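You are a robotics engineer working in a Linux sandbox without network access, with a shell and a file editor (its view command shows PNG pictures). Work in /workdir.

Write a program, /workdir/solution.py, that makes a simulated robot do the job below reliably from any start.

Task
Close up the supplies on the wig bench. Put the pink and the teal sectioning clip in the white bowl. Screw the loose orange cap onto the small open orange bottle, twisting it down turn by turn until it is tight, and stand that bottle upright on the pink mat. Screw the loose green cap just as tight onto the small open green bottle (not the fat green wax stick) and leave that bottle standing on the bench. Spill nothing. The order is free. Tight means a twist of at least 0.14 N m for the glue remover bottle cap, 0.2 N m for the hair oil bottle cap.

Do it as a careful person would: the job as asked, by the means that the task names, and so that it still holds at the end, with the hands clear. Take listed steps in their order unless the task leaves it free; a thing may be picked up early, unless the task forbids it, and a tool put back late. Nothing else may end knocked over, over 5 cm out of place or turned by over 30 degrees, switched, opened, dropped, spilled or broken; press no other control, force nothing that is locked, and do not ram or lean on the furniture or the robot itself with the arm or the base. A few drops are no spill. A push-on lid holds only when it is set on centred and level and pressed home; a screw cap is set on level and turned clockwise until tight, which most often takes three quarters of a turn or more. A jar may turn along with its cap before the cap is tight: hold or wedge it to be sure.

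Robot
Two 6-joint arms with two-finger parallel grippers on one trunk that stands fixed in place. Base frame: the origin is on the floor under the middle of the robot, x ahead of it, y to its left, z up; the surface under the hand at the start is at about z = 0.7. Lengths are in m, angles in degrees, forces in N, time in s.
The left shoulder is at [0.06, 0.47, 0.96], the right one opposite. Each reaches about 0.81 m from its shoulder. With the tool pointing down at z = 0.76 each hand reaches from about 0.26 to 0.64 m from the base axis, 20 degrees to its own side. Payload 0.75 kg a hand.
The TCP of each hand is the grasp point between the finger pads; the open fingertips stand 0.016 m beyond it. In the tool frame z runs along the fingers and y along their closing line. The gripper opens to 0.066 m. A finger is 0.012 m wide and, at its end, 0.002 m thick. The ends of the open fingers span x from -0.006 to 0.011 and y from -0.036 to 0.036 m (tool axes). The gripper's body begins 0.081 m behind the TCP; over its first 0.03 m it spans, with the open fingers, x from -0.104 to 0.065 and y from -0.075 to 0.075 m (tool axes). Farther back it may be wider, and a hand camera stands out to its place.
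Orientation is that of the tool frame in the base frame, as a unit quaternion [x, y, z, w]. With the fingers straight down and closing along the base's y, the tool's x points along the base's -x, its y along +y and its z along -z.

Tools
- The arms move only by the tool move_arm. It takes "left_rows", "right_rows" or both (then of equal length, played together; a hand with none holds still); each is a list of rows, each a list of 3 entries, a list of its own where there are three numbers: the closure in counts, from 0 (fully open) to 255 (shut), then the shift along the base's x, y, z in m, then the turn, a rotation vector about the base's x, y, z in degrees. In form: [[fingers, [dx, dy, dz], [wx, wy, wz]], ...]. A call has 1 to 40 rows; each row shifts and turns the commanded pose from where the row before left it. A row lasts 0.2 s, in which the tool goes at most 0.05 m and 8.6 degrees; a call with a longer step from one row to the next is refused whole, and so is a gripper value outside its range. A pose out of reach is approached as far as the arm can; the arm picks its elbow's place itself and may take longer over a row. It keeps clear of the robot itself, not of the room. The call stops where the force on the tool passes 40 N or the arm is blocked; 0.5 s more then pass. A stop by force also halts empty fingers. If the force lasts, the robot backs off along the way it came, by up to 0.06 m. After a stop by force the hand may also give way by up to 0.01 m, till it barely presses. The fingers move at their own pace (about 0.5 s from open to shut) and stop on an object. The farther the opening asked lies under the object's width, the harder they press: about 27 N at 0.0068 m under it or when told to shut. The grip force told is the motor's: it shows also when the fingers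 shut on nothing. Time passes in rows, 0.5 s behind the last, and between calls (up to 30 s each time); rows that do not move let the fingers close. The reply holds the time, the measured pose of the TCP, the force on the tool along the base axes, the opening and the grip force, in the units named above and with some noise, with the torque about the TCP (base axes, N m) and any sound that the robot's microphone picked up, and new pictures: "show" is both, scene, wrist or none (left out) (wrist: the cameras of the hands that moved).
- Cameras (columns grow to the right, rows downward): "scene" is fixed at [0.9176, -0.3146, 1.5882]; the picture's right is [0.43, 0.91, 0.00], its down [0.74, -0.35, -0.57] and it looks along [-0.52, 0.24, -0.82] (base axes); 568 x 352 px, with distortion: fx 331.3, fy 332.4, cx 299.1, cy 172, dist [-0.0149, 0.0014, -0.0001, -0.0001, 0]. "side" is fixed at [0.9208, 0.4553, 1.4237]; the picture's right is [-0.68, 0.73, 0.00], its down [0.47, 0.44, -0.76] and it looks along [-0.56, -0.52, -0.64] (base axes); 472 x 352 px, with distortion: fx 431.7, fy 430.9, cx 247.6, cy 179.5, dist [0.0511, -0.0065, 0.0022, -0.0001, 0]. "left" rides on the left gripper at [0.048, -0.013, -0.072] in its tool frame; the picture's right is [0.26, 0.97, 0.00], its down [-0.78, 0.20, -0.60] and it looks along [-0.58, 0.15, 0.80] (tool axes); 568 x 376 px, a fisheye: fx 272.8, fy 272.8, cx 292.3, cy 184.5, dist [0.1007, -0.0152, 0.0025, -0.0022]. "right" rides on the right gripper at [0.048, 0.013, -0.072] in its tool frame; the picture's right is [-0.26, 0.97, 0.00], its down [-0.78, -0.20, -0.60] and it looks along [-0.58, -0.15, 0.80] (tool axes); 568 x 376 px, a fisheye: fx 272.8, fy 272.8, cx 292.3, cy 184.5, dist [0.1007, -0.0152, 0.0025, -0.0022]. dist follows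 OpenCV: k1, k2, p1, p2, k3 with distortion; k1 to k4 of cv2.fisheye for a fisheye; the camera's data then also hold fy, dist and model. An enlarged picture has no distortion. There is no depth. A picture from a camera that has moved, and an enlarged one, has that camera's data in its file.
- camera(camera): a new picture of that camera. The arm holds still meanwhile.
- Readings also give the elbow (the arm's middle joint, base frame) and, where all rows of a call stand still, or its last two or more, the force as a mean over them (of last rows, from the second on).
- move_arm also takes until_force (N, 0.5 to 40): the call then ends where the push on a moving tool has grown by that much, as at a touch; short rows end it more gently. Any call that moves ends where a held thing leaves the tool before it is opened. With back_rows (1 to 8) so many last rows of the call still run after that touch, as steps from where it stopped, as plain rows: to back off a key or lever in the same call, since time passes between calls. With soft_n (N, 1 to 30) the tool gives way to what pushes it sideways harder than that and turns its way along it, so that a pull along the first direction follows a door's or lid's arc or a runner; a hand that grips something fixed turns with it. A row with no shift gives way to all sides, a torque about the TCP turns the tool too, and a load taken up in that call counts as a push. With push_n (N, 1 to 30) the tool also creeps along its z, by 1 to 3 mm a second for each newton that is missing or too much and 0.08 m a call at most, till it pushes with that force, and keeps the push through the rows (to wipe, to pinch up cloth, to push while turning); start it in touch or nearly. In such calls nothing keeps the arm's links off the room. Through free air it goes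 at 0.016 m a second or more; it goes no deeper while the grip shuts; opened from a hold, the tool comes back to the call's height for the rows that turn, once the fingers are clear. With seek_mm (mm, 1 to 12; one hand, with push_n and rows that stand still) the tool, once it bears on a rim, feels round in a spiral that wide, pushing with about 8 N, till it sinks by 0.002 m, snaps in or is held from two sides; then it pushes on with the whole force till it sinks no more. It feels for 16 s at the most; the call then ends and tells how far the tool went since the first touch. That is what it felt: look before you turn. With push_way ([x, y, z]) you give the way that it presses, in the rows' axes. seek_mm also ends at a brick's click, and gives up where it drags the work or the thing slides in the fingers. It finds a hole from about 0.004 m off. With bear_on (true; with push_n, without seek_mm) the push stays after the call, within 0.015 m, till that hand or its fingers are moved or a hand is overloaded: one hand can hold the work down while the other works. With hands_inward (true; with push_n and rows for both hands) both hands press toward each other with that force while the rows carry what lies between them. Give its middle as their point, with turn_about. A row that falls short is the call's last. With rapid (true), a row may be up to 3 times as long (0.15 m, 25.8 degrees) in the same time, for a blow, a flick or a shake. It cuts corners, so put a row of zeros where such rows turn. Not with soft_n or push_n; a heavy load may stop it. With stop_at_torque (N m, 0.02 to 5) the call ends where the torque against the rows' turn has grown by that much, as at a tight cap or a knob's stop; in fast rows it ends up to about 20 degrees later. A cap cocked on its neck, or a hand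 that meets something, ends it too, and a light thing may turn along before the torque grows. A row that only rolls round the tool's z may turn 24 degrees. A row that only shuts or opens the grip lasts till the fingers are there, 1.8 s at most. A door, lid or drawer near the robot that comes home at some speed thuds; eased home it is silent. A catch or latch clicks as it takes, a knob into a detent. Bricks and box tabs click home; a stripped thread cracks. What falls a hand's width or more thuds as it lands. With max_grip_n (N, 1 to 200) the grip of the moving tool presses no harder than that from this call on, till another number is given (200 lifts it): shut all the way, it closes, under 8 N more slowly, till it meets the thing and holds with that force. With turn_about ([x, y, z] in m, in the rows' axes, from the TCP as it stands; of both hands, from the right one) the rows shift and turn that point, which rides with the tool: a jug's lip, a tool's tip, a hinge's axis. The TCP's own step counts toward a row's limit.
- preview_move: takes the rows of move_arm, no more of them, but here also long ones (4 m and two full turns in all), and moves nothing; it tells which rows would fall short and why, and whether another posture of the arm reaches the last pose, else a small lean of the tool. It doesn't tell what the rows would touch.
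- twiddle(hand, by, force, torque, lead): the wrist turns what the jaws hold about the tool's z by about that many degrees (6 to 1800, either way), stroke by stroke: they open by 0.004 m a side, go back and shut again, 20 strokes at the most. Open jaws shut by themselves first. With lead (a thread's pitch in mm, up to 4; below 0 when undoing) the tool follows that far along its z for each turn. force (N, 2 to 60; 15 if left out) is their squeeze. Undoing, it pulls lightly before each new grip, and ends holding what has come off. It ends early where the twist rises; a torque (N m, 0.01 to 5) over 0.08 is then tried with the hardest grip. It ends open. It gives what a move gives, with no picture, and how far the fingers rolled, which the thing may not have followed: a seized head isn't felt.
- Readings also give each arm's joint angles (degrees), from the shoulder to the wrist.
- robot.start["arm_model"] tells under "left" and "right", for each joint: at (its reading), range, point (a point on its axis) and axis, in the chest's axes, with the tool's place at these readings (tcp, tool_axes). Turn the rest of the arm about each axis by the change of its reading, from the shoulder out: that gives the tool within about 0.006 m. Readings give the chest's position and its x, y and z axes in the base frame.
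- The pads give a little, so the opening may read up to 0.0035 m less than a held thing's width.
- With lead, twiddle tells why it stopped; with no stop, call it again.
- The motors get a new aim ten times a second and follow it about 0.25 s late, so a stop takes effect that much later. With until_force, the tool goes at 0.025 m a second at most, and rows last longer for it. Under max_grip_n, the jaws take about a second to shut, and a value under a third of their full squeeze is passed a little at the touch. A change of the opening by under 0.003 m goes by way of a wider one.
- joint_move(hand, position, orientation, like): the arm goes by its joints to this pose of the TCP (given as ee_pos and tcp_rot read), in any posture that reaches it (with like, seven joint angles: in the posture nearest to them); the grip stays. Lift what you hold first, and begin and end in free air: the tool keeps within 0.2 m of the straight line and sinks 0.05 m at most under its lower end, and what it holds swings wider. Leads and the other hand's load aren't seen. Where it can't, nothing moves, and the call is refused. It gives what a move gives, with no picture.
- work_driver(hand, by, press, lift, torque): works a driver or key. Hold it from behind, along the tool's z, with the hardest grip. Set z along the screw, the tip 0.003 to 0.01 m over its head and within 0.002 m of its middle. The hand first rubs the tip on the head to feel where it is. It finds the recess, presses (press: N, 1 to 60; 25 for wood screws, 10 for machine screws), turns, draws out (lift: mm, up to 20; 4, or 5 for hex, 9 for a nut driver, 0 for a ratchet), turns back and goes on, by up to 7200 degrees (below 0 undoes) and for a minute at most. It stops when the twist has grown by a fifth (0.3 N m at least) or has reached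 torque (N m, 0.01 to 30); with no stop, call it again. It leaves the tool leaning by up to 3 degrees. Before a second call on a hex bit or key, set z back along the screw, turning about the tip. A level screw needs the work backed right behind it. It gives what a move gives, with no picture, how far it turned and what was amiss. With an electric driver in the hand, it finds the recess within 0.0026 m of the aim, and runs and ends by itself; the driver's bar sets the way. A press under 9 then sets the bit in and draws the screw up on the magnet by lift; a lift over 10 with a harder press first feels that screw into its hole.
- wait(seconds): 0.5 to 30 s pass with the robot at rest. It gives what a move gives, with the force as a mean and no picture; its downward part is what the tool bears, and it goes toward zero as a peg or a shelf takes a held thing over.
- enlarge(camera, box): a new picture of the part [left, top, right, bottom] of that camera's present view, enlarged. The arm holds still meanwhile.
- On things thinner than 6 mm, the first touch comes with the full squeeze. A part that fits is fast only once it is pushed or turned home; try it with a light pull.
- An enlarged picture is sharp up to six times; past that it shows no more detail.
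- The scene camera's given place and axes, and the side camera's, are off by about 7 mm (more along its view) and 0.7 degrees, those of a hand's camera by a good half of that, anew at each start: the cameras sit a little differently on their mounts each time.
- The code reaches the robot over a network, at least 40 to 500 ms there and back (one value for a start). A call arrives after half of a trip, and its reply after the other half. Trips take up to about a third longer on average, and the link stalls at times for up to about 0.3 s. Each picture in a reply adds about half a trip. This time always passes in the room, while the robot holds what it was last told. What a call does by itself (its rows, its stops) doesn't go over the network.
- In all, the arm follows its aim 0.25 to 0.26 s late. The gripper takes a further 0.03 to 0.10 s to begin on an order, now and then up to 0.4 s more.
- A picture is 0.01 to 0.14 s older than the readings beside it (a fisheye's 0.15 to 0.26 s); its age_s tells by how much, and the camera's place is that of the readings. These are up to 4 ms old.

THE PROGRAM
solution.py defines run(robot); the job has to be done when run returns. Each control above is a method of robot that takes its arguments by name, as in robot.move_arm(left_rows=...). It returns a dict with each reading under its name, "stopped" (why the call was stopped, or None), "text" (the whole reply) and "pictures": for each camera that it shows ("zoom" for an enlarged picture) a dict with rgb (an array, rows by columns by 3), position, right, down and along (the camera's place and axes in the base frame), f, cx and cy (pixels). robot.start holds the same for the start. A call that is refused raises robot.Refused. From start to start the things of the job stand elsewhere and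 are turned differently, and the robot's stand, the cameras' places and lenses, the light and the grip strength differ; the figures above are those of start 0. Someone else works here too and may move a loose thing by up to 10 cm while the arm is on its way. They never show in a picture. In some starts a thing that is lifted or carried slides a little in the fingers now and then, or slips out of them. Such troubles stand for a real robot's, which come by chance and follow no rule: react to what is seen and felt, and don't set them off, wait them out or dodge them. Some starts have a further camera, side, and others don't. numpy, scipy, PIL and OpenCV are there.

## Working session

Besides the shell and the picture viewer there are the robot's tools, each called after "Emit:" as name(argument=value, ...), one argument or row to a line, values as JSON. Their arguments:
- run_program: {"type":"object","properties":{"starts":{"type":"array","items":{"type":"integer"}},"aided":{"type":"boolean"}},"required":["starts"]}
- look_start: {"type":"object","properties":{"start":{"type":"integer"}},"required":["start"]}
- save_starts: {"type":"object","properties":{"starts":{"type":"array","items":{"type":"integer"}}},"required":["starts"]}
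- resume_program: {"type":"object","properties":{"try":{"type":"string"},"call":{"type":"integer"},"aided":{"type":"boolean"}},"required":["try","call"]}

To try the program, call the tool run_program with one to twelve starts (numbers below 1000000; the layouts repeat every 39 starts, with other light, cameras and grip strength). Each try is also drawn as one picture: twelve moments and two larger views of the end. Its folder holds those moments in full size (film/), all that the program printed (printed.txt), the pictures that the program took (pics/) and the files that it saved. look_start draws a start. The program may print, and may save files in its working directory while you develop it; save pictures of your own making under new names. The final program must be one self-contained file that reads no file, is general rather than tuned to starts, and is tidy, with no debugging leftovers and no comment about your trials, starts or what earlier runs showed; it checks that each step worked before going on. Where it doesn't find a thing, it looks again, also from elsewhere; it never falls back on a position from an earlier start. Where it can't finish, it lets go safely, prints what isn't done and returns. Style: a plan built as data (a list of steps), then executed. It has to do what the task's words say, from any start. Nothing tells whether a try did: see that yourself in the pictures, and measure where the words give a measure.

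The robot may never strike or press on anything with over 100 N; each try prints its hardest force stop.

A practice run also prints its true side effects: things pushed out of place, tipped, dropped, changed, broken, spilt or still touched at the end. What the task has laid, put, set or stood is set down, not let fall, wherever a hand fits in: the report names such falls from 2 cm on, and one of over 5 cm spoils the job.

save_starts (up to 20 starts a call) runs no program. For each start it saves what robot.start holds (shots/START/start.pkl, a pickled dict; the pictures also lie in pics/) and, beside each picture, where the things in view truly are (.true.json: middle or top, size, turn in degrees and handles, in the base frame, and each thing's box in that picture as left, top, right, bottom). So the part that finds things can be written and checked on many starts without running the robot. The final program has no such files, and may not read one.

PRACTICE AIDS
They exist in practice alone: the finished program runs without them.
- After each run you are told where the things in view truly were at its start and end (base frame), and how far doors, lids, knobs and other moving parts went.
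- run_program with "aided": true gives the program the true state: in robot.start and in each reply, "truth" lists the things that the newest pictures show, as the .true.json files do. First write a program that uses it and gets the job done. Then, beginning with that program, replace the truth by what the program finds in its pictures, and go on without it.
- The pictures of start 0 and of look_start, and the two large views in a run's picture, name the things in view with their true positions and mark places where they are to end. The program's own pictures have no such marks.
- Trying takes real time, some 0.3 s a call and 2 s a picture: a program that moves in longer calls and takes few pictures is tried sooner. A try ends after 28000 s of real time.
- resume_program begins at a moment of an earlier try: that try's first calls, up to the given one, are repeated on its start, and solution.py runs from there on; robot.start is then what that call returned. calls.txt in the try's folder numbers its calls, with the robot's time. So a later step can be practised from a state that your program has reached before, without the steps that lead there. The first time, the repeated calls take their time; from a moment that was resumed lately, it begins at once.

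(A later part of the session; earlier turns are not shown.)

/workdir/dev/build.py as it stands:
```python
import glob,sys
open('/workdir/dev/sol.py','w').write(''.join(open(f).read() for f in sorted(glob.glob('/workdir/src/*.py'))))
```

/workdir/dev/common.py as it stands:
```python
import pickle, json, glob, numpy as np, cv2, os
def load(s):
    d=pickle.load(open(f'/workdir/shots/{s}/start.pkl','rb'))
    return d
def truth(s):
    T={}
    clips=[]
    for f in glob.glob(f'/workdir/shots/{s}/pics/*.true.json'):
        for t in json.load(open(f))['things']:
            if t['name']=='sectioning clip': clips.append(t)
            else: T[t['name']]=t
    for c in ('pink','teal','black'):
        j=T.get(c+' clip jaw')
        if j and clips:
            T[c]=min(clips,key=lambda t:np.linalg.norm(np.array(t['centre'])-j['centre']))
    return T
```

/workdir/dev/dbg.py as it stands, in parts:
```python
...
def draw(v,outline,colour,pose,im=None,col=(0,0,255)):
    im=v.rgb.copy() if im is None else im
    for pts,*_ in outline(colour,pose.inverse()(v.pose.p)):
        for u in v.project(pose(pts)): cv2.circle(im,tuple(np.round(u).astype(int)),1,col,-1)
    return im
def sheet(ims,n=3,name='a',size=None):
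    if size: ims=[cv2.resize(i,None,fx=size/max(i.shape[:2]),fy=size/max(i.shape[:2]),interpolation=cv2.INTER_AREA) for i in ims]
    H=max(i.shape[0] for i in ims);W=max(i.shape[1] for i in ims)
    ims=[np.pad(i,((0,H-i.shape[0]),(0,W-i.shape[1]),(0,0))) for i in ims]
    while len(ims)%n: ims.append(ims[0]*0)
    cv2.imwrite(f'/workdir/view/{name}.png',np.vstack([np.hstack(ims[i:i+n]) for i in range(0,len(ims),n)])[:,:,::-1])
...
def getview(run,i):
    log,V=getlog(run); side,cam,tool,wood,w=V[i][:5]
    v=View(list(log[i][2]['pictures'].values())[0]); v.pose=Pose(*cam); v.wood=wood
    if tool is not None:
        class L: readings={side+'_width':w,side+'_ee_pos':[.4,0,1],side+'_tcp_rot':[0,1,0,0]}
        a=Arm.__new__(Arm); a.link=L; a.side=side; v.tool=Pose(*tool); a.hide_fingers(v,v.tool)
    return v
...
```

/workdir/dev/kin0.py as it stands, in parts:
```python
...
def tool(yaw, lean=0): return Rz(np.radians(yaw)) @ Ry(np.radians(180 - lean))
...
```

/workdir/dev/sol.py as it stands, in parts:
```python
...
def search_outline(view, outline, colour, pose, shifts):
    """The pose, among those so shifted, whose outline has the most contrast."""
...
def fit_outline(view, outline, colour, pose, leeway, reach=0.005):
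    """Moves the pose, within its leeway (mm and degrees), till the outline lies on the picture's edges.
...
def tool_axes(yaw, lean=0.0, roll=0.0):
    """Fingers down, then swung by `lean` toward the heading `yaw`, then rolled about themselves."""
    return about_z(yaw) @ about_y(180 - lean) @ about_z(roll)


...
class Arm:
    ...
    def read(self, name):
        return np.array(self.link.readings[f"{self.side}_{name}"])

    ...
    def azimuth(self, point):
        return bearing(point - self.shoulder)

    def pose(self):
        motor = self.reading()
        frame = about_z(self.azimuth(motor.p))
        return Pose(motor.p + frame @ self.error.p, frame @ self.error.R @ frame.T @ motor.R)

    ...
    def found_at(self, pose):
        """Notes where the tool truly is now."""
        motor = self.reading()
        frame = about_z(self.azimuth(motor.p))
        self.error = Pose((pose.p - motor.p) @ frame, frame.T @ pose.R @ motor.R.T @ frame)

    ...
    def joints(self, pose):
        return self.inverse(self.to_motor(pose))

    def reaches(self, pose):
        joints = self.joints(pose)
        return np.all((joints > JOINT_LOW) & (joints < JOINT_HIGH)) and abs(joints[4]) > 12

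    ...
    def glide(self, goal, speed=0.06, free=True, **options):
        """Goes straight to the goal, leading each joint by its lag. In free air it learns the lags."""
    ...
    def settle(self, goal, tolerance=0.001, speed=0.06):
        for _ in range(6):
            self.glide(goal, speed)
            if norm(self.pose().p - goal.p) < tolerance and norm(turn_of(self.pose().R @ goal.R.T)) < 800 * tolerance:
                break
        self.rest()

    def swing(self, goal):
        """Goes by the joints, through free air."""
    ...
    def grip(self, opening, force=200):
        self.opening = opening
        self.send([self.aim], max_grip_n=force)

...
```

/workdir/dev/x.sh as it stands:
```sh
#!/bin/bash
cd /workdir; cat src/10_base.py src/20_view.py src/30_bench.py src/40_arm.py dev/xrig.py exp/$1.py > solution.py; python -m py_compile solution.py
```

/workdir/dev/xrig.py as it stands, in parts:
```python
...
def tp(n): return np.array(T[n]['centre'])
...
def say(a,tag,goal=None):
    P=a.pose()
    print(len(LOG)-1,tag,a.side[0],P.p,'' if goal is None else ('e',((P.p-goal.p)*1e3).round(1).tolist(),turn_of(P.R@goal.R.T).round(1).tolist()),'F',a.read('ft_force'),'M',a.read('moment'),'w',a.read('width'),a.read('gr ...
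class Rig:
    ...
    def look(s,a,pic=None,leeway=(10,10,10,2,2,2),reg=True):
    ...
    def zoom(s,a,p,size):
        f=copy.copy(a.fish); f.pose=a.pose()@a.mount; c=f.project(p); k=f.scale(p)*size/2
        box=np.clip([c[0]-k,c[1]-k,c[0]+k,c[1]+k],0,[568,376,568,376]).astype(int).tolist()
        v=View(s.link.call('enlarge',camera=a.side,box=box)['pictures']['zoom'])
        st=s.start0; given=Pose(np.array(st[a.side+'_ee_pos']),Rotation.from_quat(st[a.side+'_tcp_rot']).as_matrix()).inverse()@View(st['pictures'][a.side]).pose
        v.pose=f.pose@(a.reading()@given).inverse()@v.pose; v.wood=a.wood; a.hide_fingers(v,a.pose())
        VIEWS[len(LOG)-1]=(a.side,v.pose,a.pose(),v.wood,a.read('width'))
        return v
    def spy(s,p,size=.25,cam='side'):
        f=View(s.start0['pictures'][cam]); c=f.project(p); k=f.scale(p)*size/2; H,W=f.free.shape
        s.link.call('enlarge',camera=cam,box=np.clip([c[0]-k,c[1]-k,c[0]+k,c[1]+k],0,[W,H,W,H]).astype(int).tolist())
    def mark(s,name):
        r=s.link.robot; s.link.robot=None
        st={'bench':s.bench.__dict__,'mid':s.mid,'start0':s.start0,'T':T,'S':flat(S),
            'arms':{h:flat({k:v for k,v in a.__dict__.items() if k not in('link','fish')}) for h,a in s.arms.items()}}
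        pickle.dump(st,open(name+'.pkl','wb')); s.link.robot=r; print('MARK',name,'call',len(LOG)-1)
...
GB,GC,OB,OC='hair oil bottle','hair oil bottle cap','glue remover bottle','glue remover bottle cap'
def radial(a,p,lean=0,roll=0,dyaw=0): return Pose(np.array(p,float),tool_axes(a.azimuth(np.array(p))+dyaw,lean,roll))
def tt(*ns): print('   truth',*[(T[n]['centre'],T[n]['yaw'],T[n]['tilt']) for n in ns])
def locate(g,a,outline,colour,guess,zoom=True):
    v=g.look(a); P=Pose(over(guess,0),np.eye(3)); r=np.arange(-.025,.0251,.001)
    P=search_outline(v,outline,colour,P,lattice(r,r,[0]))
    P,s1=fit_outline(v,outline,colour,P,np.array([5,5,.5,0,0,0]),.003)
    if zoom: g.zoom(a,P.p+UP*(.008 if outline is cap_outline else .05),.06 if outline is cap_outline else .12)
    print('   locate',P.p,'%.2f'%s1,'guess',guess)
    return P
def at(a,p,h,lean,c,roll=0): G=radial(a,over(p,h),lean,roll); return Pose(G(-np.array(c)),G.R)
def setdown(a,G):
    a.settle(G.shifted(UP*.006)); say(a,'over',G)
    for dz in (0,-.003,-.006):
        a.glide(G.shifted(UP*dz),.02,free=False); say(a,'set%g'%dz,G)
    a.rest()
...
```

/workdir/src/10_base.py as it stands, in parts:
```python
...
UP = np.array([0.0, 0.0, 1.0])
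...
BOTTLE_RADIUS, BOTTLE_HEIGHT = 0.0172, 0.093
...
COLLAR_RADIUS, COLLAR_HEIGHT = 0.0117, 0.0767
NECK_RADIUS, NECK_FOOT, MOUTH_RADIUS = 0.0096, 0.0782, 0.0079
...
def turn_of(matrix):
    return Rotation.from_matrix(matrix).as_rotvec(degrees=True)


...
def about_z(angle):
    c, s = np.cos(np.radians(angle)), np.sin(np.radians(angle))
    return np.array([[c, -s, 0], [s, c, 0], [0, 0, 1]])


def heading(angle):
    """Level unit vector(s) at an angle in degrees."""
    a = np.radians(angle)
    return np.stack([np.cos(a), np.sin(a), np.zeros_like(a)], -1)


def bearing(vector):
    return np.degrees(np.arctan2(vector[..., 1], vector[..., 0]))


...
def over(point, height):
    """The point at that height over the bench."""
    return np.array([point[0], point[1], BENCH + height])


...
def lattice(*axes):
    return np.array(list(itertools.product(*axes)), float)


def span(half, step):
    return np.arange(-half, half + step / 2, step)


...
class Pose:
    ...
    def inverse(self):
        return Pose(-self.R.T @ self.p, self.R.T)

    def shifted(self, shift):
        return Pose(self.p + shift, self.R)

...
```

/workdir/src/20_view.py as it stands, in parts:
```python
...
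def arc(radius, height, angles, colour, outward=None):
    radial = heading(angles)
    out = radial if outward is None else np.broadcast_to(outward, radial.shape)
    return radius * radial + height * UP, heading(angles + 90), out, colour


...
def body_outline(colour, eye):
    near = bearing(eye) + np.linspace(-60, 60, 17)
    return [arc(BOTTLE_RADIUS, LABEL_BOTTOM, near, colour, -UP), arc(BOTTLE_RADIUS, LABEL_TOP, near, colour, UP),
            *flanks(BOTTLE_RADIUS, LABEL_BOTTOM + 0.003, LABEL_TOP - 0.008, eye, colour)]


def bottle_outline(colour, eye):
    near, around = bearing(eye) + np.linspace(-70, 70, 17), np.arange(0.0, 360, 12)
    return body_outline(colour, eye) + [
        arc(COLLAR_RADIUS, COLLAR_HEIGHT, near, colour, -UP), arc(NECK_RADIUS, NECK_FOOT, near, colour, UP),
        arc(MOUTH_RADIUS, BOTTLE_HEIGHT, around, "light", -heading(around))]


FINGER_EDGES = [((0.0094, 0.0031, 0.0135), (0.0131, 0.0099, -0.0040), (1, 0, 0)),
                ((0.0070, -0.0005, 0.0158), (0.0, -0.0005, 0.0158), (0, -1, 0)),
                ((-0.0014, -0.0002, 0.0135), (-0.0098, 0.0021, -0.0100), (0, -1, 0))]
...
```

```bash
cd /workdir && cat exp/e2.py; echo ------; cat exp/e5.py; echo -----; cat dev/t_find.py; ls runs/006_start0 | head; python -c "
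import json
d=json.load(open('shots/0/pics/000_scene.true.json'))
print(json.dumps(d)[:3000])"
```

```text
def body(g,l,r):
    b=tp(OB); C=[.003,0,.004]; G=at(l,b,.045,15,C)
    l.swing(G.shifted(UP*.14)); g.look(l); l.settle(G.shifted(UP*.085),.003)
    P=locate(g,l,bottle_outline,'orange',b)
    G=at(l,P.p,.045,15,C)
    l.settle(G.shifted(UP*.03),.002); l.settle(G); say(l,'at bottle',G); g.look(l)
    l.grip(0); say(l,'shut',G); l.settle(G.shifted(UP*.012),.003,.03); g.look(l); tt(OB)
    st=np.array([.46,.10,0]); G=at(l,st,.045,15,C)
    l.settle(G.shifted(UP*.012),.002,.04); g.look(l); setdown(l,G)
    l.grip(.066); say(l,'open',G); l.glide(G.shifted(UP*.085)); S['st']=locate(g,l,bottle_outline,'orange',st).p; tt(OB)
    l.glide(G.shifted(UP*.13))
    c=tp(OC); C=[.002,0,.009]; G=at(l,c,.009,25,C)
    l.swing(G.shifted(UP*.14)); l.settle(G.shifted(UP*.05),.003)
    P=locate(g,l,cap_outline,'orange',c)
    G=at(l,P.p,.009,25,C)
    l.grip(.044); l.settle(G.shifted(UP*.025)); say(l,'hover',G); l.settle(G); say(l,'down',G)
    P=locate(g,l,cap_outline,'orange',P.p); print('   cap in tool',l.pose().inverse()(P([0,0,.009])))
    l.grip(0); say(l,'shut',G); l.glide(G.shifted(UP*.02)); say(l,'lift',G); g.look(l); g.zoom(l,l.pose()([0,0,.009]),.05); tt(OC)
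    spot=np.array([.52,.21,0]); G=at(l,spot,.009,25,C)
    l.settle(G.shifted(UP*.02),.003); g.look(l); setdown(l,G)
    l.grip(.044); say(l,'open',G); l.glide(G.shifted(UP*.05)); l.settle(radial(l,over(spot,.06)),.003)
    P=locate(g,l,cap_outline,'orange',spot); tt(OC)
    C=[0,0,.007]; G=at(l,P.p,.011,0,C)
    l.settle(G.shifted(UP*.02)); l.settle(G); say(l,'down',G)
    P=locate(g,l,cap_outline,'orange',P.p); S['held']=l.pose().inverse()@P; print('   cap foot in tool',S['held'].p)
    l.grip(0); say(l,'shut',G); l.glide(G.shifted(UP*.12)); g.zoom(l,l.pose()([0,0,.009]),.05)
    S['held'].p[1]=0
    G=at(l,S['st'],.093,0,S['held'].p); l.settle(G.shifted(UP*.03))
    S['st']=locate(g,l,bottle_outline,'orange',S['st']).p
    G=at(l,S['st'],.093,0,S['held'].p); l.settle(G.shifted(UP*.006),.0005); say(l,'over neck',G); g.look(l); g.zoom(l,over(S['st'],.085),.07); g.spy(G.p,.15); tt(OC,OB); S['G']=G
    g.mark('m1')
------
def body(g,l,r):
    G=radial(l,[.45,.2,.82]); l.swing(G.shifted(UP*.05)); l.glide(G)
    for i in range(3): l.send([l.aim])
    l.rest()
    for j,st in ((2,.25),(4,.2),(1,.4)):
        for sg,n in ((1,7),(-1,12),(1,4)):
            for i in range(n):
                q=l.inverse(l.aim); q[j]+=sg*st; l.send([l.forward(q)])
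    print('ramps',len(LOG))
    for sp in (.06,.015):
      for d in ([0,0,.02],[0,0,-.02],[.008,-.006,0],[-.008,.006,0]):
        l.glide(l.pose().shifted(np.array(d)),sp,free=False); l.send([l.aim]); l.send([l.aim]*5)
    c=np.array([.275,.185,.7])+[-.01,.01,0]
    l.glide(G.shifted(UP*.05))
    for yaw in (-64,26):
        l.swing(Pose(over(c,.07),tool_axes(yaw,15))); l.rest(); g.look(l); g.zoom(l,over(c,.01),.14)
    b=tp('tint bowl')+[-.01,.01,0]
    l.glide(l.pose().shifted(UP*.08))
    for lean in (-20,15):
        l.swing(radial(l,over(b,.12),lean)); l.rest(); g.look(l); g.zoom(l,over(b,.04),.18)
    g.spy(tp('tint bowl'),.2); g.mark('m')
-----
from dbg import *
import time
P0=lattice(np.arange(.15,.8,.003),np.arange(-.75,.6,.003),[BENCH]); ims=[]
for s in map(int,sys.argv[2:]):
    T=fulltruth(s); o='%2d '%s; t1=time.time()
    for cams in (('scene','left','right'),('left',),('right',)):
      V=startviews(s); VV=[V[c] for c in cams]
      for k,n in NAMES.items():
        c=np.array(T[n]['centre'])
        th=Thing(*k); sp,y,sc=th.scores(VV,P0); near=apart(sp,c)<.04; far=apart(sp,c)>.07
        a,b=sc[near].max(initial=0),sc[far].max(initial=0); vis=any(v.sees(c+lattice(*[(-.025,.025)]*3)).all() for v in VV)
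        bad=vis and (b>a*.8 or a<.35) or (len(cams)==1 and b>.5)
        o+=' %2d/%2d%s'%(a*99,b*99,'!' if bad else ' ') if len(cams)>1 or bad else ''
        if bad and len(cams)==1: o+=k[1][0]+k[0]
        if bad:
            p=sp[far][sc[far].argmax()] if b>.35 else c
            for v in VV:
                if v.sees(p[None])[0]:
                    im=cv2.resize(cv2.getRectSubPix(v.rgb,(90,90),tuple(map(float,v.project(p)))),(150,150)); cv2.putText(im,'%d %s%s %d/%d'%(s,k[1][0],k[0],a*99,b*99),(2,12),0,.4,(255,255,0),1); ims.append(im)
        if k[0]=='bottle' and a>.2:
            for v in VV: v.hide(sp[near][sc[near].argmax()]+filled(CORNERS['bottle']))
      o+=' |'
    print(o,flush=True)
sheet(ims[:50],10,sys.argv[1])
calls.txt
film
film.png
log.pkl
m1.pkl
pics
printed.txt
solution.py
views.pkl
{"time_s": 0.0, "things": [{"name": "sectioning clip", "centre": [0.275, 0.185, 0.705], "size": [0.11, 0.015, 0.01], "yaw": 26.0, "tilt": 0, "foot_top_z": [0.7, 0.71], "box": [336, 120, 363, 136]}, {"name": "tint bowl", "centre": [0.267, -0.042, 0.729], "size": [0.132, 0.129, 0.057], "yaw": -1.0, "tilt": 0, "foot_top_z": [0.7, 0.757], "box": [270, 123, 310, 159]}, {"name": "sectioning clip", "centre": [0.384, -0.232, 0.705], "size": [0.11, 0.015, 0.01], "yaw": 88.0, "tilt": 0, "foot_top_z": [0.7, 0.71], "box": [232, 193, 261, 205]}, {"name": "glue remover bottle", "centre": [0.525, 0.075, 0.746], "size": [0.034, 0.034, 0.093], "yaw": 12.0, "tilt": 0, "foot_top_z": [0.7, 0.793], "box": [355, 176, 368, 199]}, {"name": "heat mat", "top": [0.63, -0.17, 0.703], "size": [0.31, 0.116], "yaw": 82.0}, {"name": "hair oil bottle", "centre": [0.445, 0.014, 0.746], "size": [0.034, 0.034, 0.093], "yaw": 90.0, "tilt": 0, "foot_top_z": [0.7, 0.793], "box": [325, 163, 337, 187]}, {"name":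 "pink clip jaw", "centre": [0.275, 0.185, 0.712], "handles": [[0.23, 0.162, 0.721]], "moves": "turns", "axis": [0.44, -0.9, 0.0], "pivot": [0.253, 0.174, 0.71], "now": -0.0, "shut_open": [0.0, 28.0], "box": [337, 117, 364, 136]}, {"name": "teal clip jaw", "centre": [0.384, -0.233, 0.712], "handles": [[0.382, -0.283, 0.721]], "moves": "turns", "axis": [1.0, -0.03, 0.0], "pivot": [0.383, -0.257, 0.71], "now": -0.0, "shut_open": [0.0, 28.0], "box": [231, 188, 267, 201]}, {"name": "black clip jaw", "centre": [0.518, 0.31, 0.712], "handles": [[0.468, 0.31, 0.721]], "moves": "turns", "axis": [-0.02, -1.0, 0.0], "pivot": [0.494, 0.31, 0.71], "now": -0.0, "shut_open": [0.0, 28.0], "box": [411, 151, 432, 180]}, {"name": "sectioning clip", "centre": [0.519, 0.31, 0.705], "size": [0.11, 0.015, 0.01], "yaw": -1.0, "tilt": 0, "foot_top_z": [0.7, 0.71], "box": [409, 154, 432, 180]}, {"name": "wax stick cap", "centre": [0.66, 0.28, 0.806], "size": [0.049, 0.049, 0.034], "yaw": -78.0, "tilt": 0, "foot_top_z": [0.789, 0.823], "box": [443, 175, 466, 197]}, {"name": "hot comb cord", "centre": [0.47, -0.325, 0.717], "corners": [[0.55, -0.652, 0.788], [0.466, -0.093, 0.703], [0.431, -0.104, 0.703], [0.55, -0.652, 0.788]], "top_z": 0.81, "box": [99, 192, 303, 305]}, {"name": "glue remover bottle cap", "centre": [0.59, 0.13, 0.708], "size": [0.024, 0.024, 0.016], "yaw": -90.0, "tilt": 0, "foot_top_z": [0.7, 0.716], "box": [383, 199, 391, 209]}, {"name": "green hair wax stick", "centre": [0.66, 0.28, 0.758], "size": [0.046, 0.046, 0.093], "yaw": -78.0, "tilt": 0, "foot_top_z": [0.712, 0.805], "box": [435, 187, 458, 210]}, {"name": "hair oil bottle cap", "centre": [0.58, 0.05, 0.708], "size": [0.024, 0.024, 0.016], "yaw": -90.0, "tilt": 0, "foot_top_z": [0.7, 0.716], "box": [358, 207, 367, 217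]}, {"name": "hot comb dial", "centre": [0.501, -0.375, 0.732], "handles": [[0.501, -0.375, 0.735]], "moves": "turns", "axis": [-0.01, -0.01, -1.0], "pivot": [0.501, -0.375, 0.731], "now": 0.0, "shut_open": [0.0, 2
```

View /workdir/start0/pics/000_scene.png

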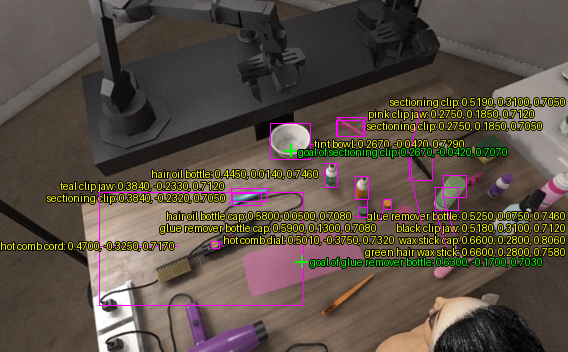

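```bash
cd /workdir && cat exp/e4.py | head -30; cat > exp/e6.py <<'EOF'
RESUME='/workdir/runs/006_start0/m1.pkl'
def body(g,l,r):
    l.glide(l.pose().shifted(UP*.06)); l.swing(radial(l,[.42,.28,.9]))
    b=tp(GB); C=[.003,0,.004]; G=at(r,b,.045,15,C)
    r.swing(G.shifted(UP*.14)); g.look(r); r.settle(G.shifted(UP*.085),.003)
    P=locate(g,r,bottle_outline,'green',b,False)
    G=at(r,P.p,.045,15,C); r.settle(G.shifted(UP*.03),.002); r.settle(G,.002); r.grip(0); r.glide(G.shifted(UP*.012),.03)
    G=at(r,np.array([.53,-.05,0]),.045,15,C); r.settle(G.shifted(UP*.012),.003,.04); setdown(r,G); r.grip(.066); r.glide(G.shifted(UP*.14))
    st=S['st']; R=tool_axes(r.azimuth(st)+5,80); G=Pose(over(st,.055)-.008*R[:,2],R); print('reach',r.reaches(G),r.joints(G))
    r.swing(G.shifted(UP*.12)); say(r,'swing'); g.look(r)
    H=G.shifted(UP*.03-.04*R[:,2]); r.settle(H,.003); say(r,'hover',H)
    P=locate(g,r,bottle_outline,'orange',st); g.spy(st,.4)
    G=Pose(over(P.p,.055)-.008*R[:,2],R)
    r.settle(G.shifted(-.03*R[:,2]),.002); P=locate(g,r,bottle_outline,'orange',P.p)
    G=Pose(over(P.p,.055)-.008*R[:,2],R); r.settle(G,.0015); say(r,'at',G); g.look(r); tt(OB)
    r.grip(0); say(r,'shut',G); g.look(r); g.spy(st,.4); tt(OB); S['H']=G
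    g.mark('m2')
    G=at(l,S['st'],.093,0,S['held'].p); print('az',l.azimuth(G.p),r.azimuth(G.p))
EOF
dev/x.sh e6
```

```text
def body(g,l,r):
    for a in (l,r): a.error=Pose(np.zeros(3),np.eye(3))
    c=np.array([.42,.06,.88]); az=r.azimuth(c)
    l.swing(radial(l,[.40,.25,1.03])); l.grip(.034); r.grip(.034)
    for ph in (10,20,30):
        R=tool_axes(az,90-ph); H=Pose(c-.008*R[:,2],R)
        if ph==10: r.swing(H)
        r.settle(H,.002)
        Tw=Pose(c+.12*UP,tool_axes(az)); print(ph,r.joints(H),l.joints(Tw))
        if ph==10: l.swing(Tw); l.settle(Tw,.002)
        print('aims',l.aim.p-c,r.aim.p-H.p)
        for ro in (0,45,90,-45,-90,-135,-180):
            rows=[[120,[0,0,0],[0,0,ro]]]+[[120,[0,0,-.005],[0,0,0]]]*24
            d=g.link.call('preview_move',left_rows=rows); print(ph,ro,extra(d)[:230])
        g.spy(c+.05*UP,.4)
```

Emit:
resume_program(
  try="006_start0",
  call=128,
  aided=true,
)

```text
start 0: the program ran to its end; ended at 202 s after 37 calls; force stops 0; side effects: glue remover/cap is still touched; picture: runs/012_start0/film.png
truly, at the start (base frame, m): sectioning clip middle [0.275, 0.185, 0.705], turned 26.0 degrees; tint bowl middle [0.267, -0.042, 0.729], turned -1.0 degrees; sectioning clip middle [0.384, -0.232, 0.705], turned 88.0 degrees; glue remover bottle middle [0.525, 0.075, 0.746], turned 12.0 degrees; heat mat top [0.63, -0.17, 0.703], turned 82.0 degrees; hair oil bottle middle [0.445, 0.014, 0.746], turned 90.0 degrees; pink clip jaw middle [0.275, 0.185, 0.712], turned to -0.0 degrees (shut 0.0, open 28.0); teal clip jaw middle [0.384, -0.233, 0.712], turned to -0.0 degrees (shut 0.0, open 28.0); black clip jaw middle [0.518, 0.31, 0.712], turned to -0.0 degrees (shut 0.0, open 28.0);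 sectioning clip middle [0.519, 0.31, 0.705], turned -1.0 degrees; wax stick cap middle [0.66, 0.28, 0.806], turned -78.0 degrees; hot comb cord middle [0.47, -0.325, 0.717]; glue remover bottle cap middle [0.59, 0.13, 0.708], turned -90.0 degrees; green hair wax stick middle [0.66, 0.28, 0.758], turned -78.0 degrees; hair oil bottle cap middle [0.58, 0.05, 0.708], turned -90.0 degrees; hot comb dial middle [0.501, -0.375, 0.732], turned to 0.0 degrees (shut 0.0, open 240.0)
truly, at the end (base frame, m): sectioning clip middle [0.275, 0.185, 0.705], turned 26.0 degrees; tint bowl middle [0.267, -0.042, 0.729], turned -1.0 degrees; sectioning clip middle [0.384, -0.232, 0.705], turned 88.0 degrees; glue remover bottle middle [0.476, 0.088, 0.746], turned 3.0 degrees; heat mat top [0.63, -0.17, 0.703], turned 82.0 degrees; hair oil bottle middle [0.541, -0.055, 0.746], turned 79.0 degrees; glue remover bottle cap middle [0.431, 0.276, 0.894], turned -83.0 degrees; hair oil bottle cap middle [0.58, 0.05, 0.708], turned -90.0 degrees; black clip jaw middle [0.518, 0.31, 0.712], turned to -0.0 degrees (shut 0.0, open 28.0); sectioning clip middle [0.519, 0.31, 0.705], turned -1.0 degrees; pink clip jaw middle [0.275, 0.185, 0.712], turned to -0.0 degrees (shut 0.0, open 28.0); wax stick cap middle [0.66, 0.28, 0.806], turned -78.0 degrees; green hair wax stick middle [0.66, 0.28, 0.758], turned -78.0 degrees; green wax stick twist base middle [0.66, 0.28, 0.706], turned to -0.0 degrees (shut 0.0, open 540.0); tint brush middle [0.483, 0.525, 0.703], turned -87.0 degrees; silicone heat mat middle [0.63, -0.17, 0.701], turned 82.0 degrees
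truly, parts that move: pink clip jaw turns from 0 (shut) to 28 (open) degrees: -0 at the start, -0 to -0 on the way, -0 at the end; teal clip jaw turns from 0 (shut) to 28 (open) degrees: -0 at the start, -0 to -0 on the way, -0 at the end; black clip jaw turns from 0 (shut) to 28 (open) degrees: -0 at the start, -0 to -0 on the way, -0 at the end; hot comb dial turns from 0 (shut) to 240 (open) degrees: 0 at the start, 0 to 0 on the way, 0 at the end; green wax stick twist base turns from 0 (shut) to 540 (open) degrees: -0 at the start, -0 to -0 on the way, -0 at the end
4 look r 0.53 [-2.7 12.6  4.6] [ 0.9 -0.3 -0.6]
7 look r 0.45 [-2.9 12.3  3.8] [ 0.9 -0.2 -0.7]
   locate [0.4348 0.0196 0.7004] 0.88 guess [0.445 0.014 0.746]
17 over r [ 0.5318 -0.0483  0.7575] ('e', [0.4, 0.5, 7.9], [-0.3, 0.1, 0.1]) F [-19.9 -17.7   0.7] M [ 0.12 -0.23  0.06] w 0.0326 26.8
18 set0 r [ 0.531  -0.0485  0.7489] ('e', [-0.4, 0.3, -0.7], [0.1, 0.2, -0.1]) F [-16.  -13.3   4.2] M [ 0.04 -0.16  0.06] w 0.0326 26.9
19 set-0.003 r [ 0.5311 -0.0485  0.7489] ('e', [-0.3, 0.3, -0.7], [0.1, 0.2, -0.1]) F [-20.5 -17.4   7.7] M [-0.18  0.06  0.09] w 0.0326 27.0
20 set-0.006 r [ 0.5326 -0.0476  0.7488] ('e', [1.2, 1.2, -0.8], [0.5, -0.3, -0.2]) F [7.  6.8 8. ] M [-0.4   0.28  0.06] w 0.0326 27.2
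reach False [ 50.8014  68.3052  70.9917 -14.2077 -39.7793   8.4363]
24 swing r [0.4593 0.0899 0.8752]  F [12.6 16.7 -9.3] M [-0.22  0.16 -0.13] w 0.0657 0.1
25 look r 0.53 [-3.5 13.6  4. ] [ 1.4  0.3 -0.3]
27 hover r [0.4401 0.0552 0.7952] ('e', [-0.3, -0.7, 1.8], [0.2, 0.1, -0.0]) F [ 0.8  1.2 -4.3] M [ 0.07 -0.05  0.07] w 0.0657 0.1
28 look r 0.00 [-3.5 13.6  4. ] [ 1.4  0.3 -0.3]
   locate [0.4675 0.1027 0.702 ] 0.62 guess [0.4644 0.0967 0.7001]
35 look r 0.00 [-3.5 13.6  4. ] [ 1.4  0.3 -0.3]
   locate [0.474  0.1164 0.6989] 0.40 guess [0.4675 0.1027 0.702 ]
TROUBLE the right arm stopped: out of reach
```

```bash
cd /workdir && cat dev/pics.py; python dev/pics.py 012_start0 25 28 29 30 35 36
```

```text
from dbg import *
log=pickle.load(open(f'/workdir/runs/{sys.argv[1]}/log.pkl','rb'))
if len(sys.argv)==2: print([(i,n[0]+k['camera'][0]) for i,(n,k,d) in enumerate(log) if n in('camera','enlarge')]); sys.exit()
ims=[]
for i in map(int,sys.argv[2:]):
    im=list(log[i][2]['pictures'].values())[0]['rgb'].copy(); cv2.putText(im,str(i),(5,25),0,.8,(255,255,0),2); ims.append(im)
sheet(ims,3,size=460)
```

View /workdir/view/a.png

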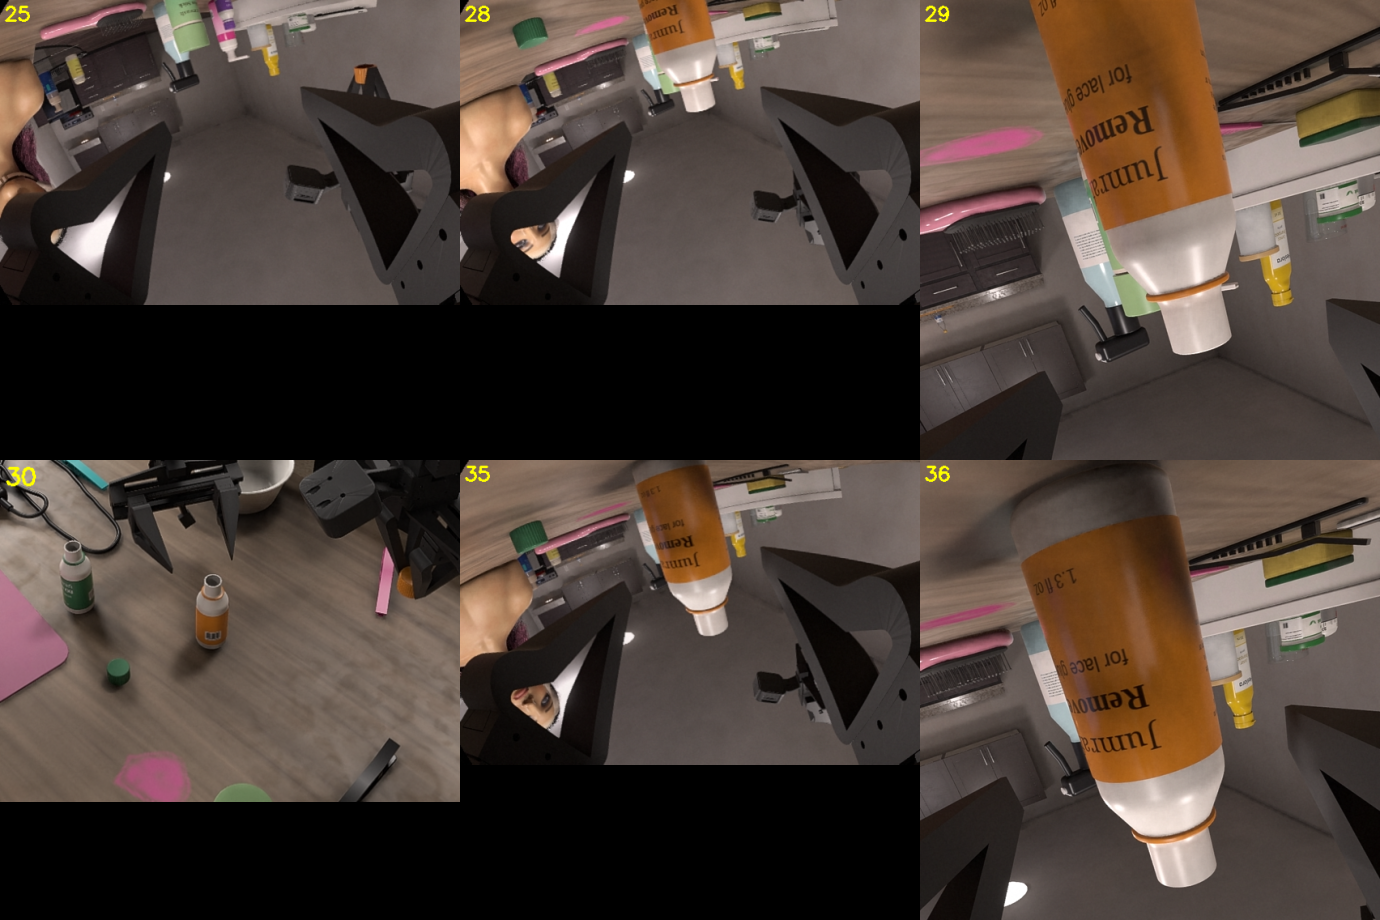

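```bash
cd /workdir && cat > dev/t_hold.py <<'EOF'
from dbg import *
np.set_printoptions(precision=4)
ims=[]
for i in (28,29,35,36):
    v=getview('012_start0',i); P=Pose(np.array([.4644,.0967,.7]),np.eye(3)); r=span(.015,.002)
    P=search_outline(v,bottle_outline,'orange',P,lattice(r,r,r)); print('search',P.p)
    for k in range(2):
        P,s=fit_outline(v,bottle_outline,'orange',P,np.array([8,8,8,5,5,0]),.004)
        print(i,P.p,turn_of(P.R),s, v.tool.inverse()(P([0,0,.055])))
    ims.append(draw(v,bottle_outline,'orange',P))
sheet(ims,2)
EOF
OMP_NUM_THREADS=1 python dev/t_hold.py
```

```text
search [0.4714 0.1077 0.703 ]
28 [0.4642 0.0985 0.7015] [-2.5491  1.7405 -0.    ] 0.62222224 [0.0293 0.0009 0.0583]
28 [0.4635 0.0976 0.7014] [-3.0172  2.0649  0.0001] 0.6111111 [0.0295 0.0011 0.0578]
search [0.4694 0.1077 0.703 ]
29 [0.46   0.0942 0.7012] [-4.6644  3.2821 -0.    ] 0.56565654 [0.0303 0.002  0.0551]
29 [0.4599 0.094  0.7012] [-4.7361  3.4506  0.0048] 0.57575756 [0.0303 0.002  0.055 ]
search [0.4654 0.0997 0.703 ]
35 [0.4628 0.0957 0.7023] [-2.1318  0.7549 -0.    ] 0.6322926 [0.0004 0.0015 0.0309]
35 [0.4627 0.0956 0.7023] [-2.212   0.8516  0.0013] 0.6330397 [0.0004 0.0015 0.0309]
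search [0.4614 0.0977 0.701 ]
36 [0.4608 0.0947 0.7018] [-2.0881  1.2963  0.    ] 0.62711865 [0.0011 0.0022 0.0293]
36 [0.4608 0.0947 0.7018] [-2.0881  1.2765 -0.0004] 0.62711865 [0.0011 0.0023 0.0293]
```

View /workdir/view/a.png

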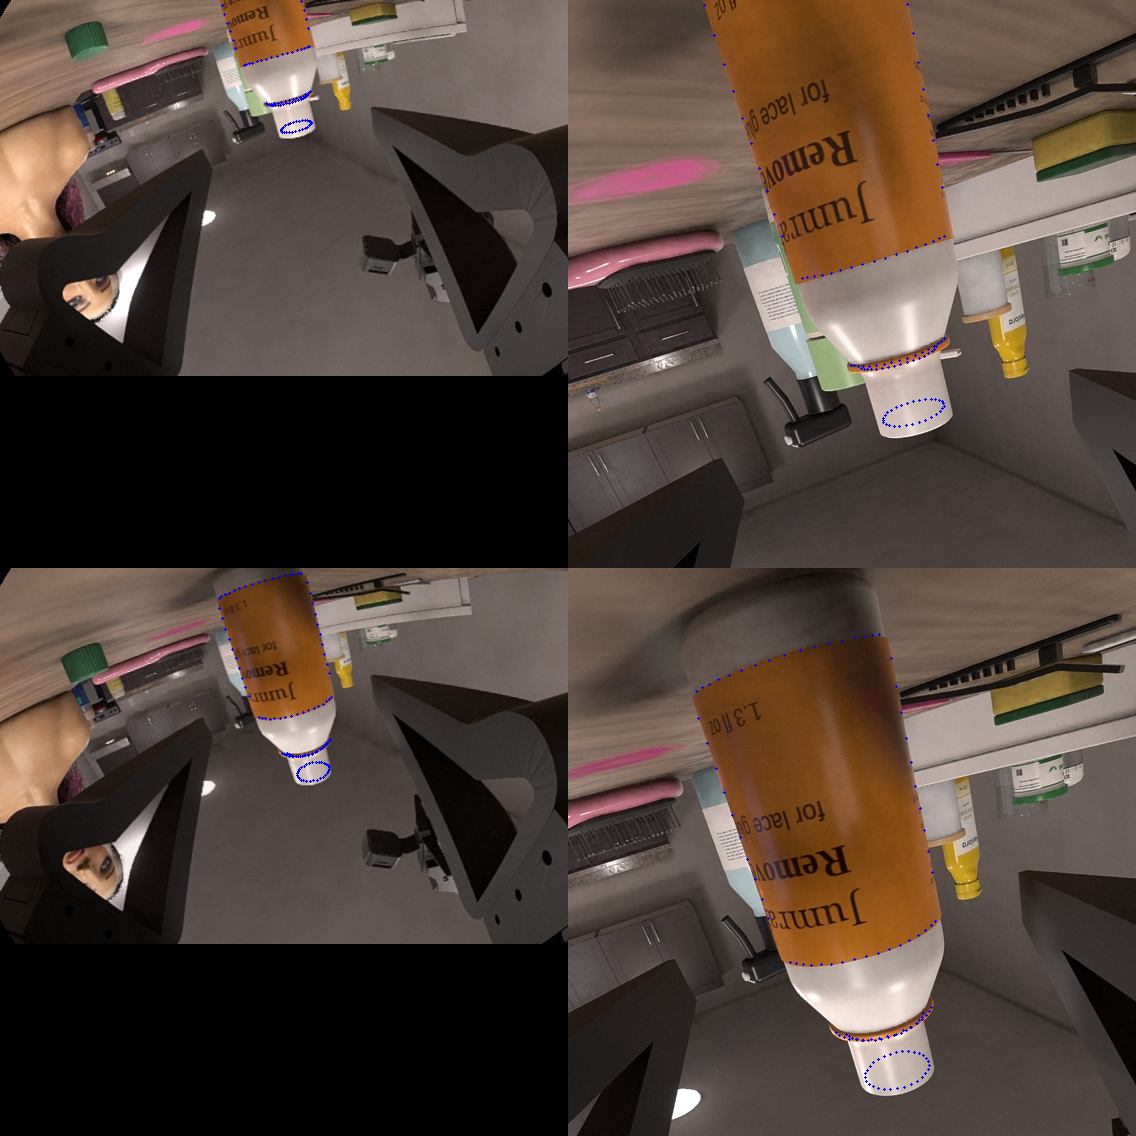

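```bash
cd /workdir && python - <<'EOF'
s=open('src/20_view.py').read()
old=s[s.index('def bottle_outline'):s.index('FINGER_EDGES')]
new='''def bottle_outline(colour, eye):
    near, around = bearing(eye) + np.linspace(-70, 70, 17), np.arange(0.0, 360, 12)
    mouth = (arc(MOUTH_RADIUS, BOTTLE_HEIGHT, around, "light", -heading(around)) if eye[2] > BOTTLE_HEIGHT
             else arc(NECK_RADIUS, BOTTLE_HEIGHT, near, "light", UP))
    return body_outline(colour, eye) + [
        arc(COLLAR_RADIUS, COLLAR_HEIGHT, near, colour, -UP), arc(NECK_RADIUS, NECK_FOOT, near, colour, UP), mouth]


'''
open('src/20_view.py','w').write(s.replace(old,new))
s=open('dev/xrig.py').read()
s+='''
def sight(g,a,colour,st):
    v=g.look(a,reg=False); v=g.zoom(a,over(st,.05),.12); B=Pose(over(st,0),np.eye(3)); r=span(.015,.002)
    P=search_outline(v,bottle_outline,colour,B,lattice(r,r,r))
    for k in range(2): P,s=fit_outline(v,bottle_outline,colour,P,np.array([8,8,8,5,5,0]),.004)
    print('   sight',P.p-B.p,turn_of(P.R),s); a.found_at(B@P.inverse()@a.pose())
'''
open('dev/xrig.py','w').write(s)
s=open('exp/e6.py').read()
s=s[:s.index("    P=locate(g,r,bottle_outline,'orange',st); g.spy")]+'''    sight(g,r,'orange',st)
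    r.settle(G.shifted(-.03*R[:,2]),.002); sight(g,r,'orange',st); g.mark('m2')
    r.settle(G,.0015); say(r,'at',G); sight(g,r,'orange',st); tt(OB)
    r.grip(0); say(r,'shut',G); sight(g,r,'orange',st); tt(OB)
    st2=np.array([.44,.07,.7]); r.glide(r.pose().shifted(UP*.01)); G=G.shifted(st2-over(st,0)); r.glide(G.shifted(UP*.01)); tt(OB); setdown(r,G); tt(OB); g.look(r,reg=False); tt(OB)
    S['st']=st2; S['H']=G
    R=tool_axes(r.azimuth(st)+5); T_=Pose(over(st2,.093)-R@S['held'].p,R); print('tw',l.joints(T_),l.joints(Pose(T_.p,R@about_z(50))),l.joints(Pose(T_.p,R@about_z(-50))))
    g.mark('m3')
'''
open('exp/e6.py','w').write(s)
EOF
dev/x.sh e6
```

```text
(no output)
```

Emit:
resume_program(
  try="006_start0",
  call=128,
  aided=true,
)

```text
start 0: the program ran to its end; ended at 222 s after 57 calls; force stops 0; side effects: glue remover is still touched; glue remover/cap is still touched; picture: runs/013_start0/film.png
truly, at the start (base frame, m): sectioning clip middle [0.275, 0.185, 0.705], turned 26.0 degrees; tint bowl middle [0.267, -0.042, 0.729], turned -1.0 degrees; sectioning clip middle [0.384, -0.232, 0.705], turned 88.0 degrees; glue remover bottle middle [0.525, 0.075, 0.746], turned 12.0 degrees; heat mat top [0.63, -0.17, 0.703], turned 82.0 degrees; hair oil bottle middle [0.445, 0.014, 0.746], turned 90.0 degrees; pink clip jaw middle [0.275, 0.185, 0.712], turned to -0.0 degrees (shut 0.0, open 28.0); teal clip jaw middle [0.384, -0.233, 0.712], turned to -0.0 degrees (shut 0.0, open 28.0); black clip jaw middle [0.518, 0.31, 0.712], turned to -0.0 degrees (shut 0.0, open 28.0); sectioning clip middle [0.519, 0.31, 0.705], turned -1.0 degrees; wax stick cap middle [0.66, 0.28, 0.806], turned -78.0 degrees; hot comb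 cord middle [0.47, -0.325, 0.717]; glue remover bottle cap middle [0.59, 0.13, 0.708], turned -90.0 degrees; green hair wax stick middle [0.66, 0.28, 0.758], turned -78.0 degrees; hair oil bottle cap middle [0.58, 0.05, 0.708], turned -90.0 degrees; hot comb dial middle [0.501, -0.375, 0.732], turned to 0.0 degrees (shut 0.0, open 240.0)
truly, at the end (base frame, m): sectioning clip middle [0.275, 0.185, 0.705], turned 26.0 degrees; tint bowl middle [0.267, -0.042, 0.729], turned -1.0 degrees; sectioning clip middle [0.384, -0.232, 0.705], turned 88.0 degrees; glue remover bottle middle [0.451, 0.063, 0.747], turned 3.0 degrees; heat mat top [0.63, -0.17, 0.703], turned 82.0 degrees; hair oil bottle middle [0.541, -0.055, 0.746], turned 79.0 degrees; glue remover bottle cap middle [0.431, 0.276, 0.894], turned -83.0 degrees; hair oil bottle cap middle [0.58, 0.05, 0.708], turned -90.0 degrees; black clip jaw middle [0.518, 0.31, 0.712], turned to -0.0 degrees (shut 0.0, open 28.0); sectioning clip middle [0.519, 0.31, 0.705], turned -1.0 degrees; pink clip jaw middle [0.275, 0.185, 0.712], turned to -0.0 degrees (shut 0.0, open 28.0); wax stick cap middle [0.66, 0.28, 0.806], turned -78.0 degrees; green hair wax stick middle [0.66, 0.28, 0.758], turned -78.0 degrees; tint brush middle [0.483, 0.525, 0.703], turned -87.0 degrees; silicone heat mat middle [0.63, -0.17, 0.701], turned 82.0 degrees; green wax stick twist base middle [0.66, 0.28, 0.706], turned to -0.0 degrees (shut 0.0, open 540.0)
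truly, parts that move: pink clip jaw turns from 0 (shut) to 28 (open) degrees: -0 at the start, -0 to -0 on the way, -0 at the end; teal clip jaw turns from 0 (shut) to 28 (open) degrees: -0 at the start, -0 to -0 on the way, -0 at the end; black clip jaw turns from 0 (shut) to 28 (open) degrees: -0 at the start, -0 to -0 on the way, -0 at the end; hot comb dial turns from 0 (shut) to 240 (open) degrees: 0 at the start, 0 to 0 on the way, 0 at the end; green wax stick twist base turns from 0 (shut) to 540 (open) degrees: -0 at the start, -0 to -0 on the way, -0 at the end
3] [ 1.  -0.3 -0.5]
7 look r 0.45 [-3.  12.3  3.9] [ 1.1 -0.1 -0.7]
   locate [0.4347 0.0195 0.7005] 0.83 guess [0.445 0.014 0.746]
17 over r [ 0.5328 -0.0487  0.7558] ('e', [1.4, 0.1, 6.1], [0.2, -0.2, -0.0]) F [ 4.6  2.4 -1.3] M [ 0.12 -0.02  0.03] w 0.0326 26.6
18 set0 r [ 0.5306 -0.0494  0.7493] ('e', [-0.8, -0.7, -0.4], [-0.2, 0.1, -0.1]) F [-18.6 -16.8   5. ] M [ 0.15 -0.29  0.03] w 0.0326 27.0
19 set-0.003 r [ 0.5313 -0.0482  0.7491] ('e', [-0.1, 0.5, -0.6], [0.0, 0.1, 0.2]) F [-23.4 -20.7   4.9] M [-0.13 -0.02 -0.01] w 0.0326 27.0
20 set-0.006 r [ 0.5324 -0.0471  0.7487] ('e', [1.0, 1.6, -1.0], [0.2, -0.3, 0.2]) F [18.8 15.2  8.7] M [-0.21  0.42  0.  ] w 0.0326 26.5
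reach False [ 50.7982  68.3342  70.9465 -14.2207 -39.7781   8.2987]
24 swing r [0.4596 0.0895 0.8758]  F [ 13.6  17.1 -10.4] M [-0.27  0.13 -0.11] w 0.0657 0.1
25 look r 0.54 [-2.6 13.1  3.5] [ 1.2  0.3 -0.3]
27 hover r [0.4412 0.0546 0.7953] ('e', [0.7, -1.3, 2.0], [0.2, -0.0, -0.2]) F [ 2.8  2.6 -4. ] M [ 0.03 -0.06  0.1 ] w 0.0657 0.0
   sight [-0.0026 -0.002   0.0007] [-3.446   2.2535 -0.0006] 0.6627907
   sight [-0.0005 -0.0008 -0.0004] [ 1.8948 -1.2205 -0.    ] 0.83809525
MARK m2 call 35
38 at r [0.4613 0.091  0.756 ] ('e', [0.8, 1.1, -0.4], [0.2, 0.0, -0.1]) F [ 2.8  2.2 -3.2] M [ 0.1  -0.12  0.08] w 0.0657 0.1
   sight [-0.0001 -0.0006 -0.0004] [ 0.1953 -0.1529  0.    ] 0.8095238
   truth ([0.476, 0.088, 0.746], 3.0, 0)
41 shut r [0.4615 0.0919 0.7565] ('e', [1.0, 2.0, 0.1], [-0.0, 0.2, -0.1]) F [1.1 0.9 0.1] M [ 0.12 -0.08  0.12] w 0.0325 27.3
   sight [-0.0004  0.0002  0.    ] [ 0.0292  0.0335 -0.    ] 0.7909381
   truth ([0.475, 0.089, 0.747], 3.0, 0)
   truth ([0.451, 0.06, 0.757], 2.0, 1)
52 over r [0.4363 0.0622 0.7595] ('e', [0.3, -1.0, 3.1], [-0.3, 0.8, -0.5]) F [-1.4 -3.5 -1.2] M [-0.15  0.04  0.05] w 0.0325 27.3
53 set0 r [0.4359 0.0652 0.7591] ('e', [-0.1, 1.9, 2.7], [0.3, -0.2, 0.1]) F [ -9.8 -10.8  10.6] M [-0.26  0.22 -0.15] w 0.0325 26.9
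54 set-0.003 r [0.4358 0.0652 0.7569] ('e', [-0.2, 1.9, 0.5], [0.2, -0.3, 0.2]) F [-10.3 -11.6  10.8] M [-0.27  0.23 -0.07] w 0.0325 27.0
55 set-0.006 r [0.4364 0.0659 0.7565] ('e', [0.4, 2.6, 0.1], [0.8, -0.5, 0.2]) F [-10.2 -11.   11.9] M [-0.31  0.17 -0.08] w 0.0325 26.7
   truth ([0.45, 0.063, 0.747], 3.0, 1)
   truth ([0.45, 0.063, 0.747], 3.0, 1)
tw [ 47.0493  53.2092  53.182   -1.9571  72.7985 104.3282] [47.0493 53.2092 53.182  -1.9571 72.7985 54.3282] [ 47.0493  53.2092  53.182   -1.9571  72.7985 154.3282]
MARK m3 call 57
```

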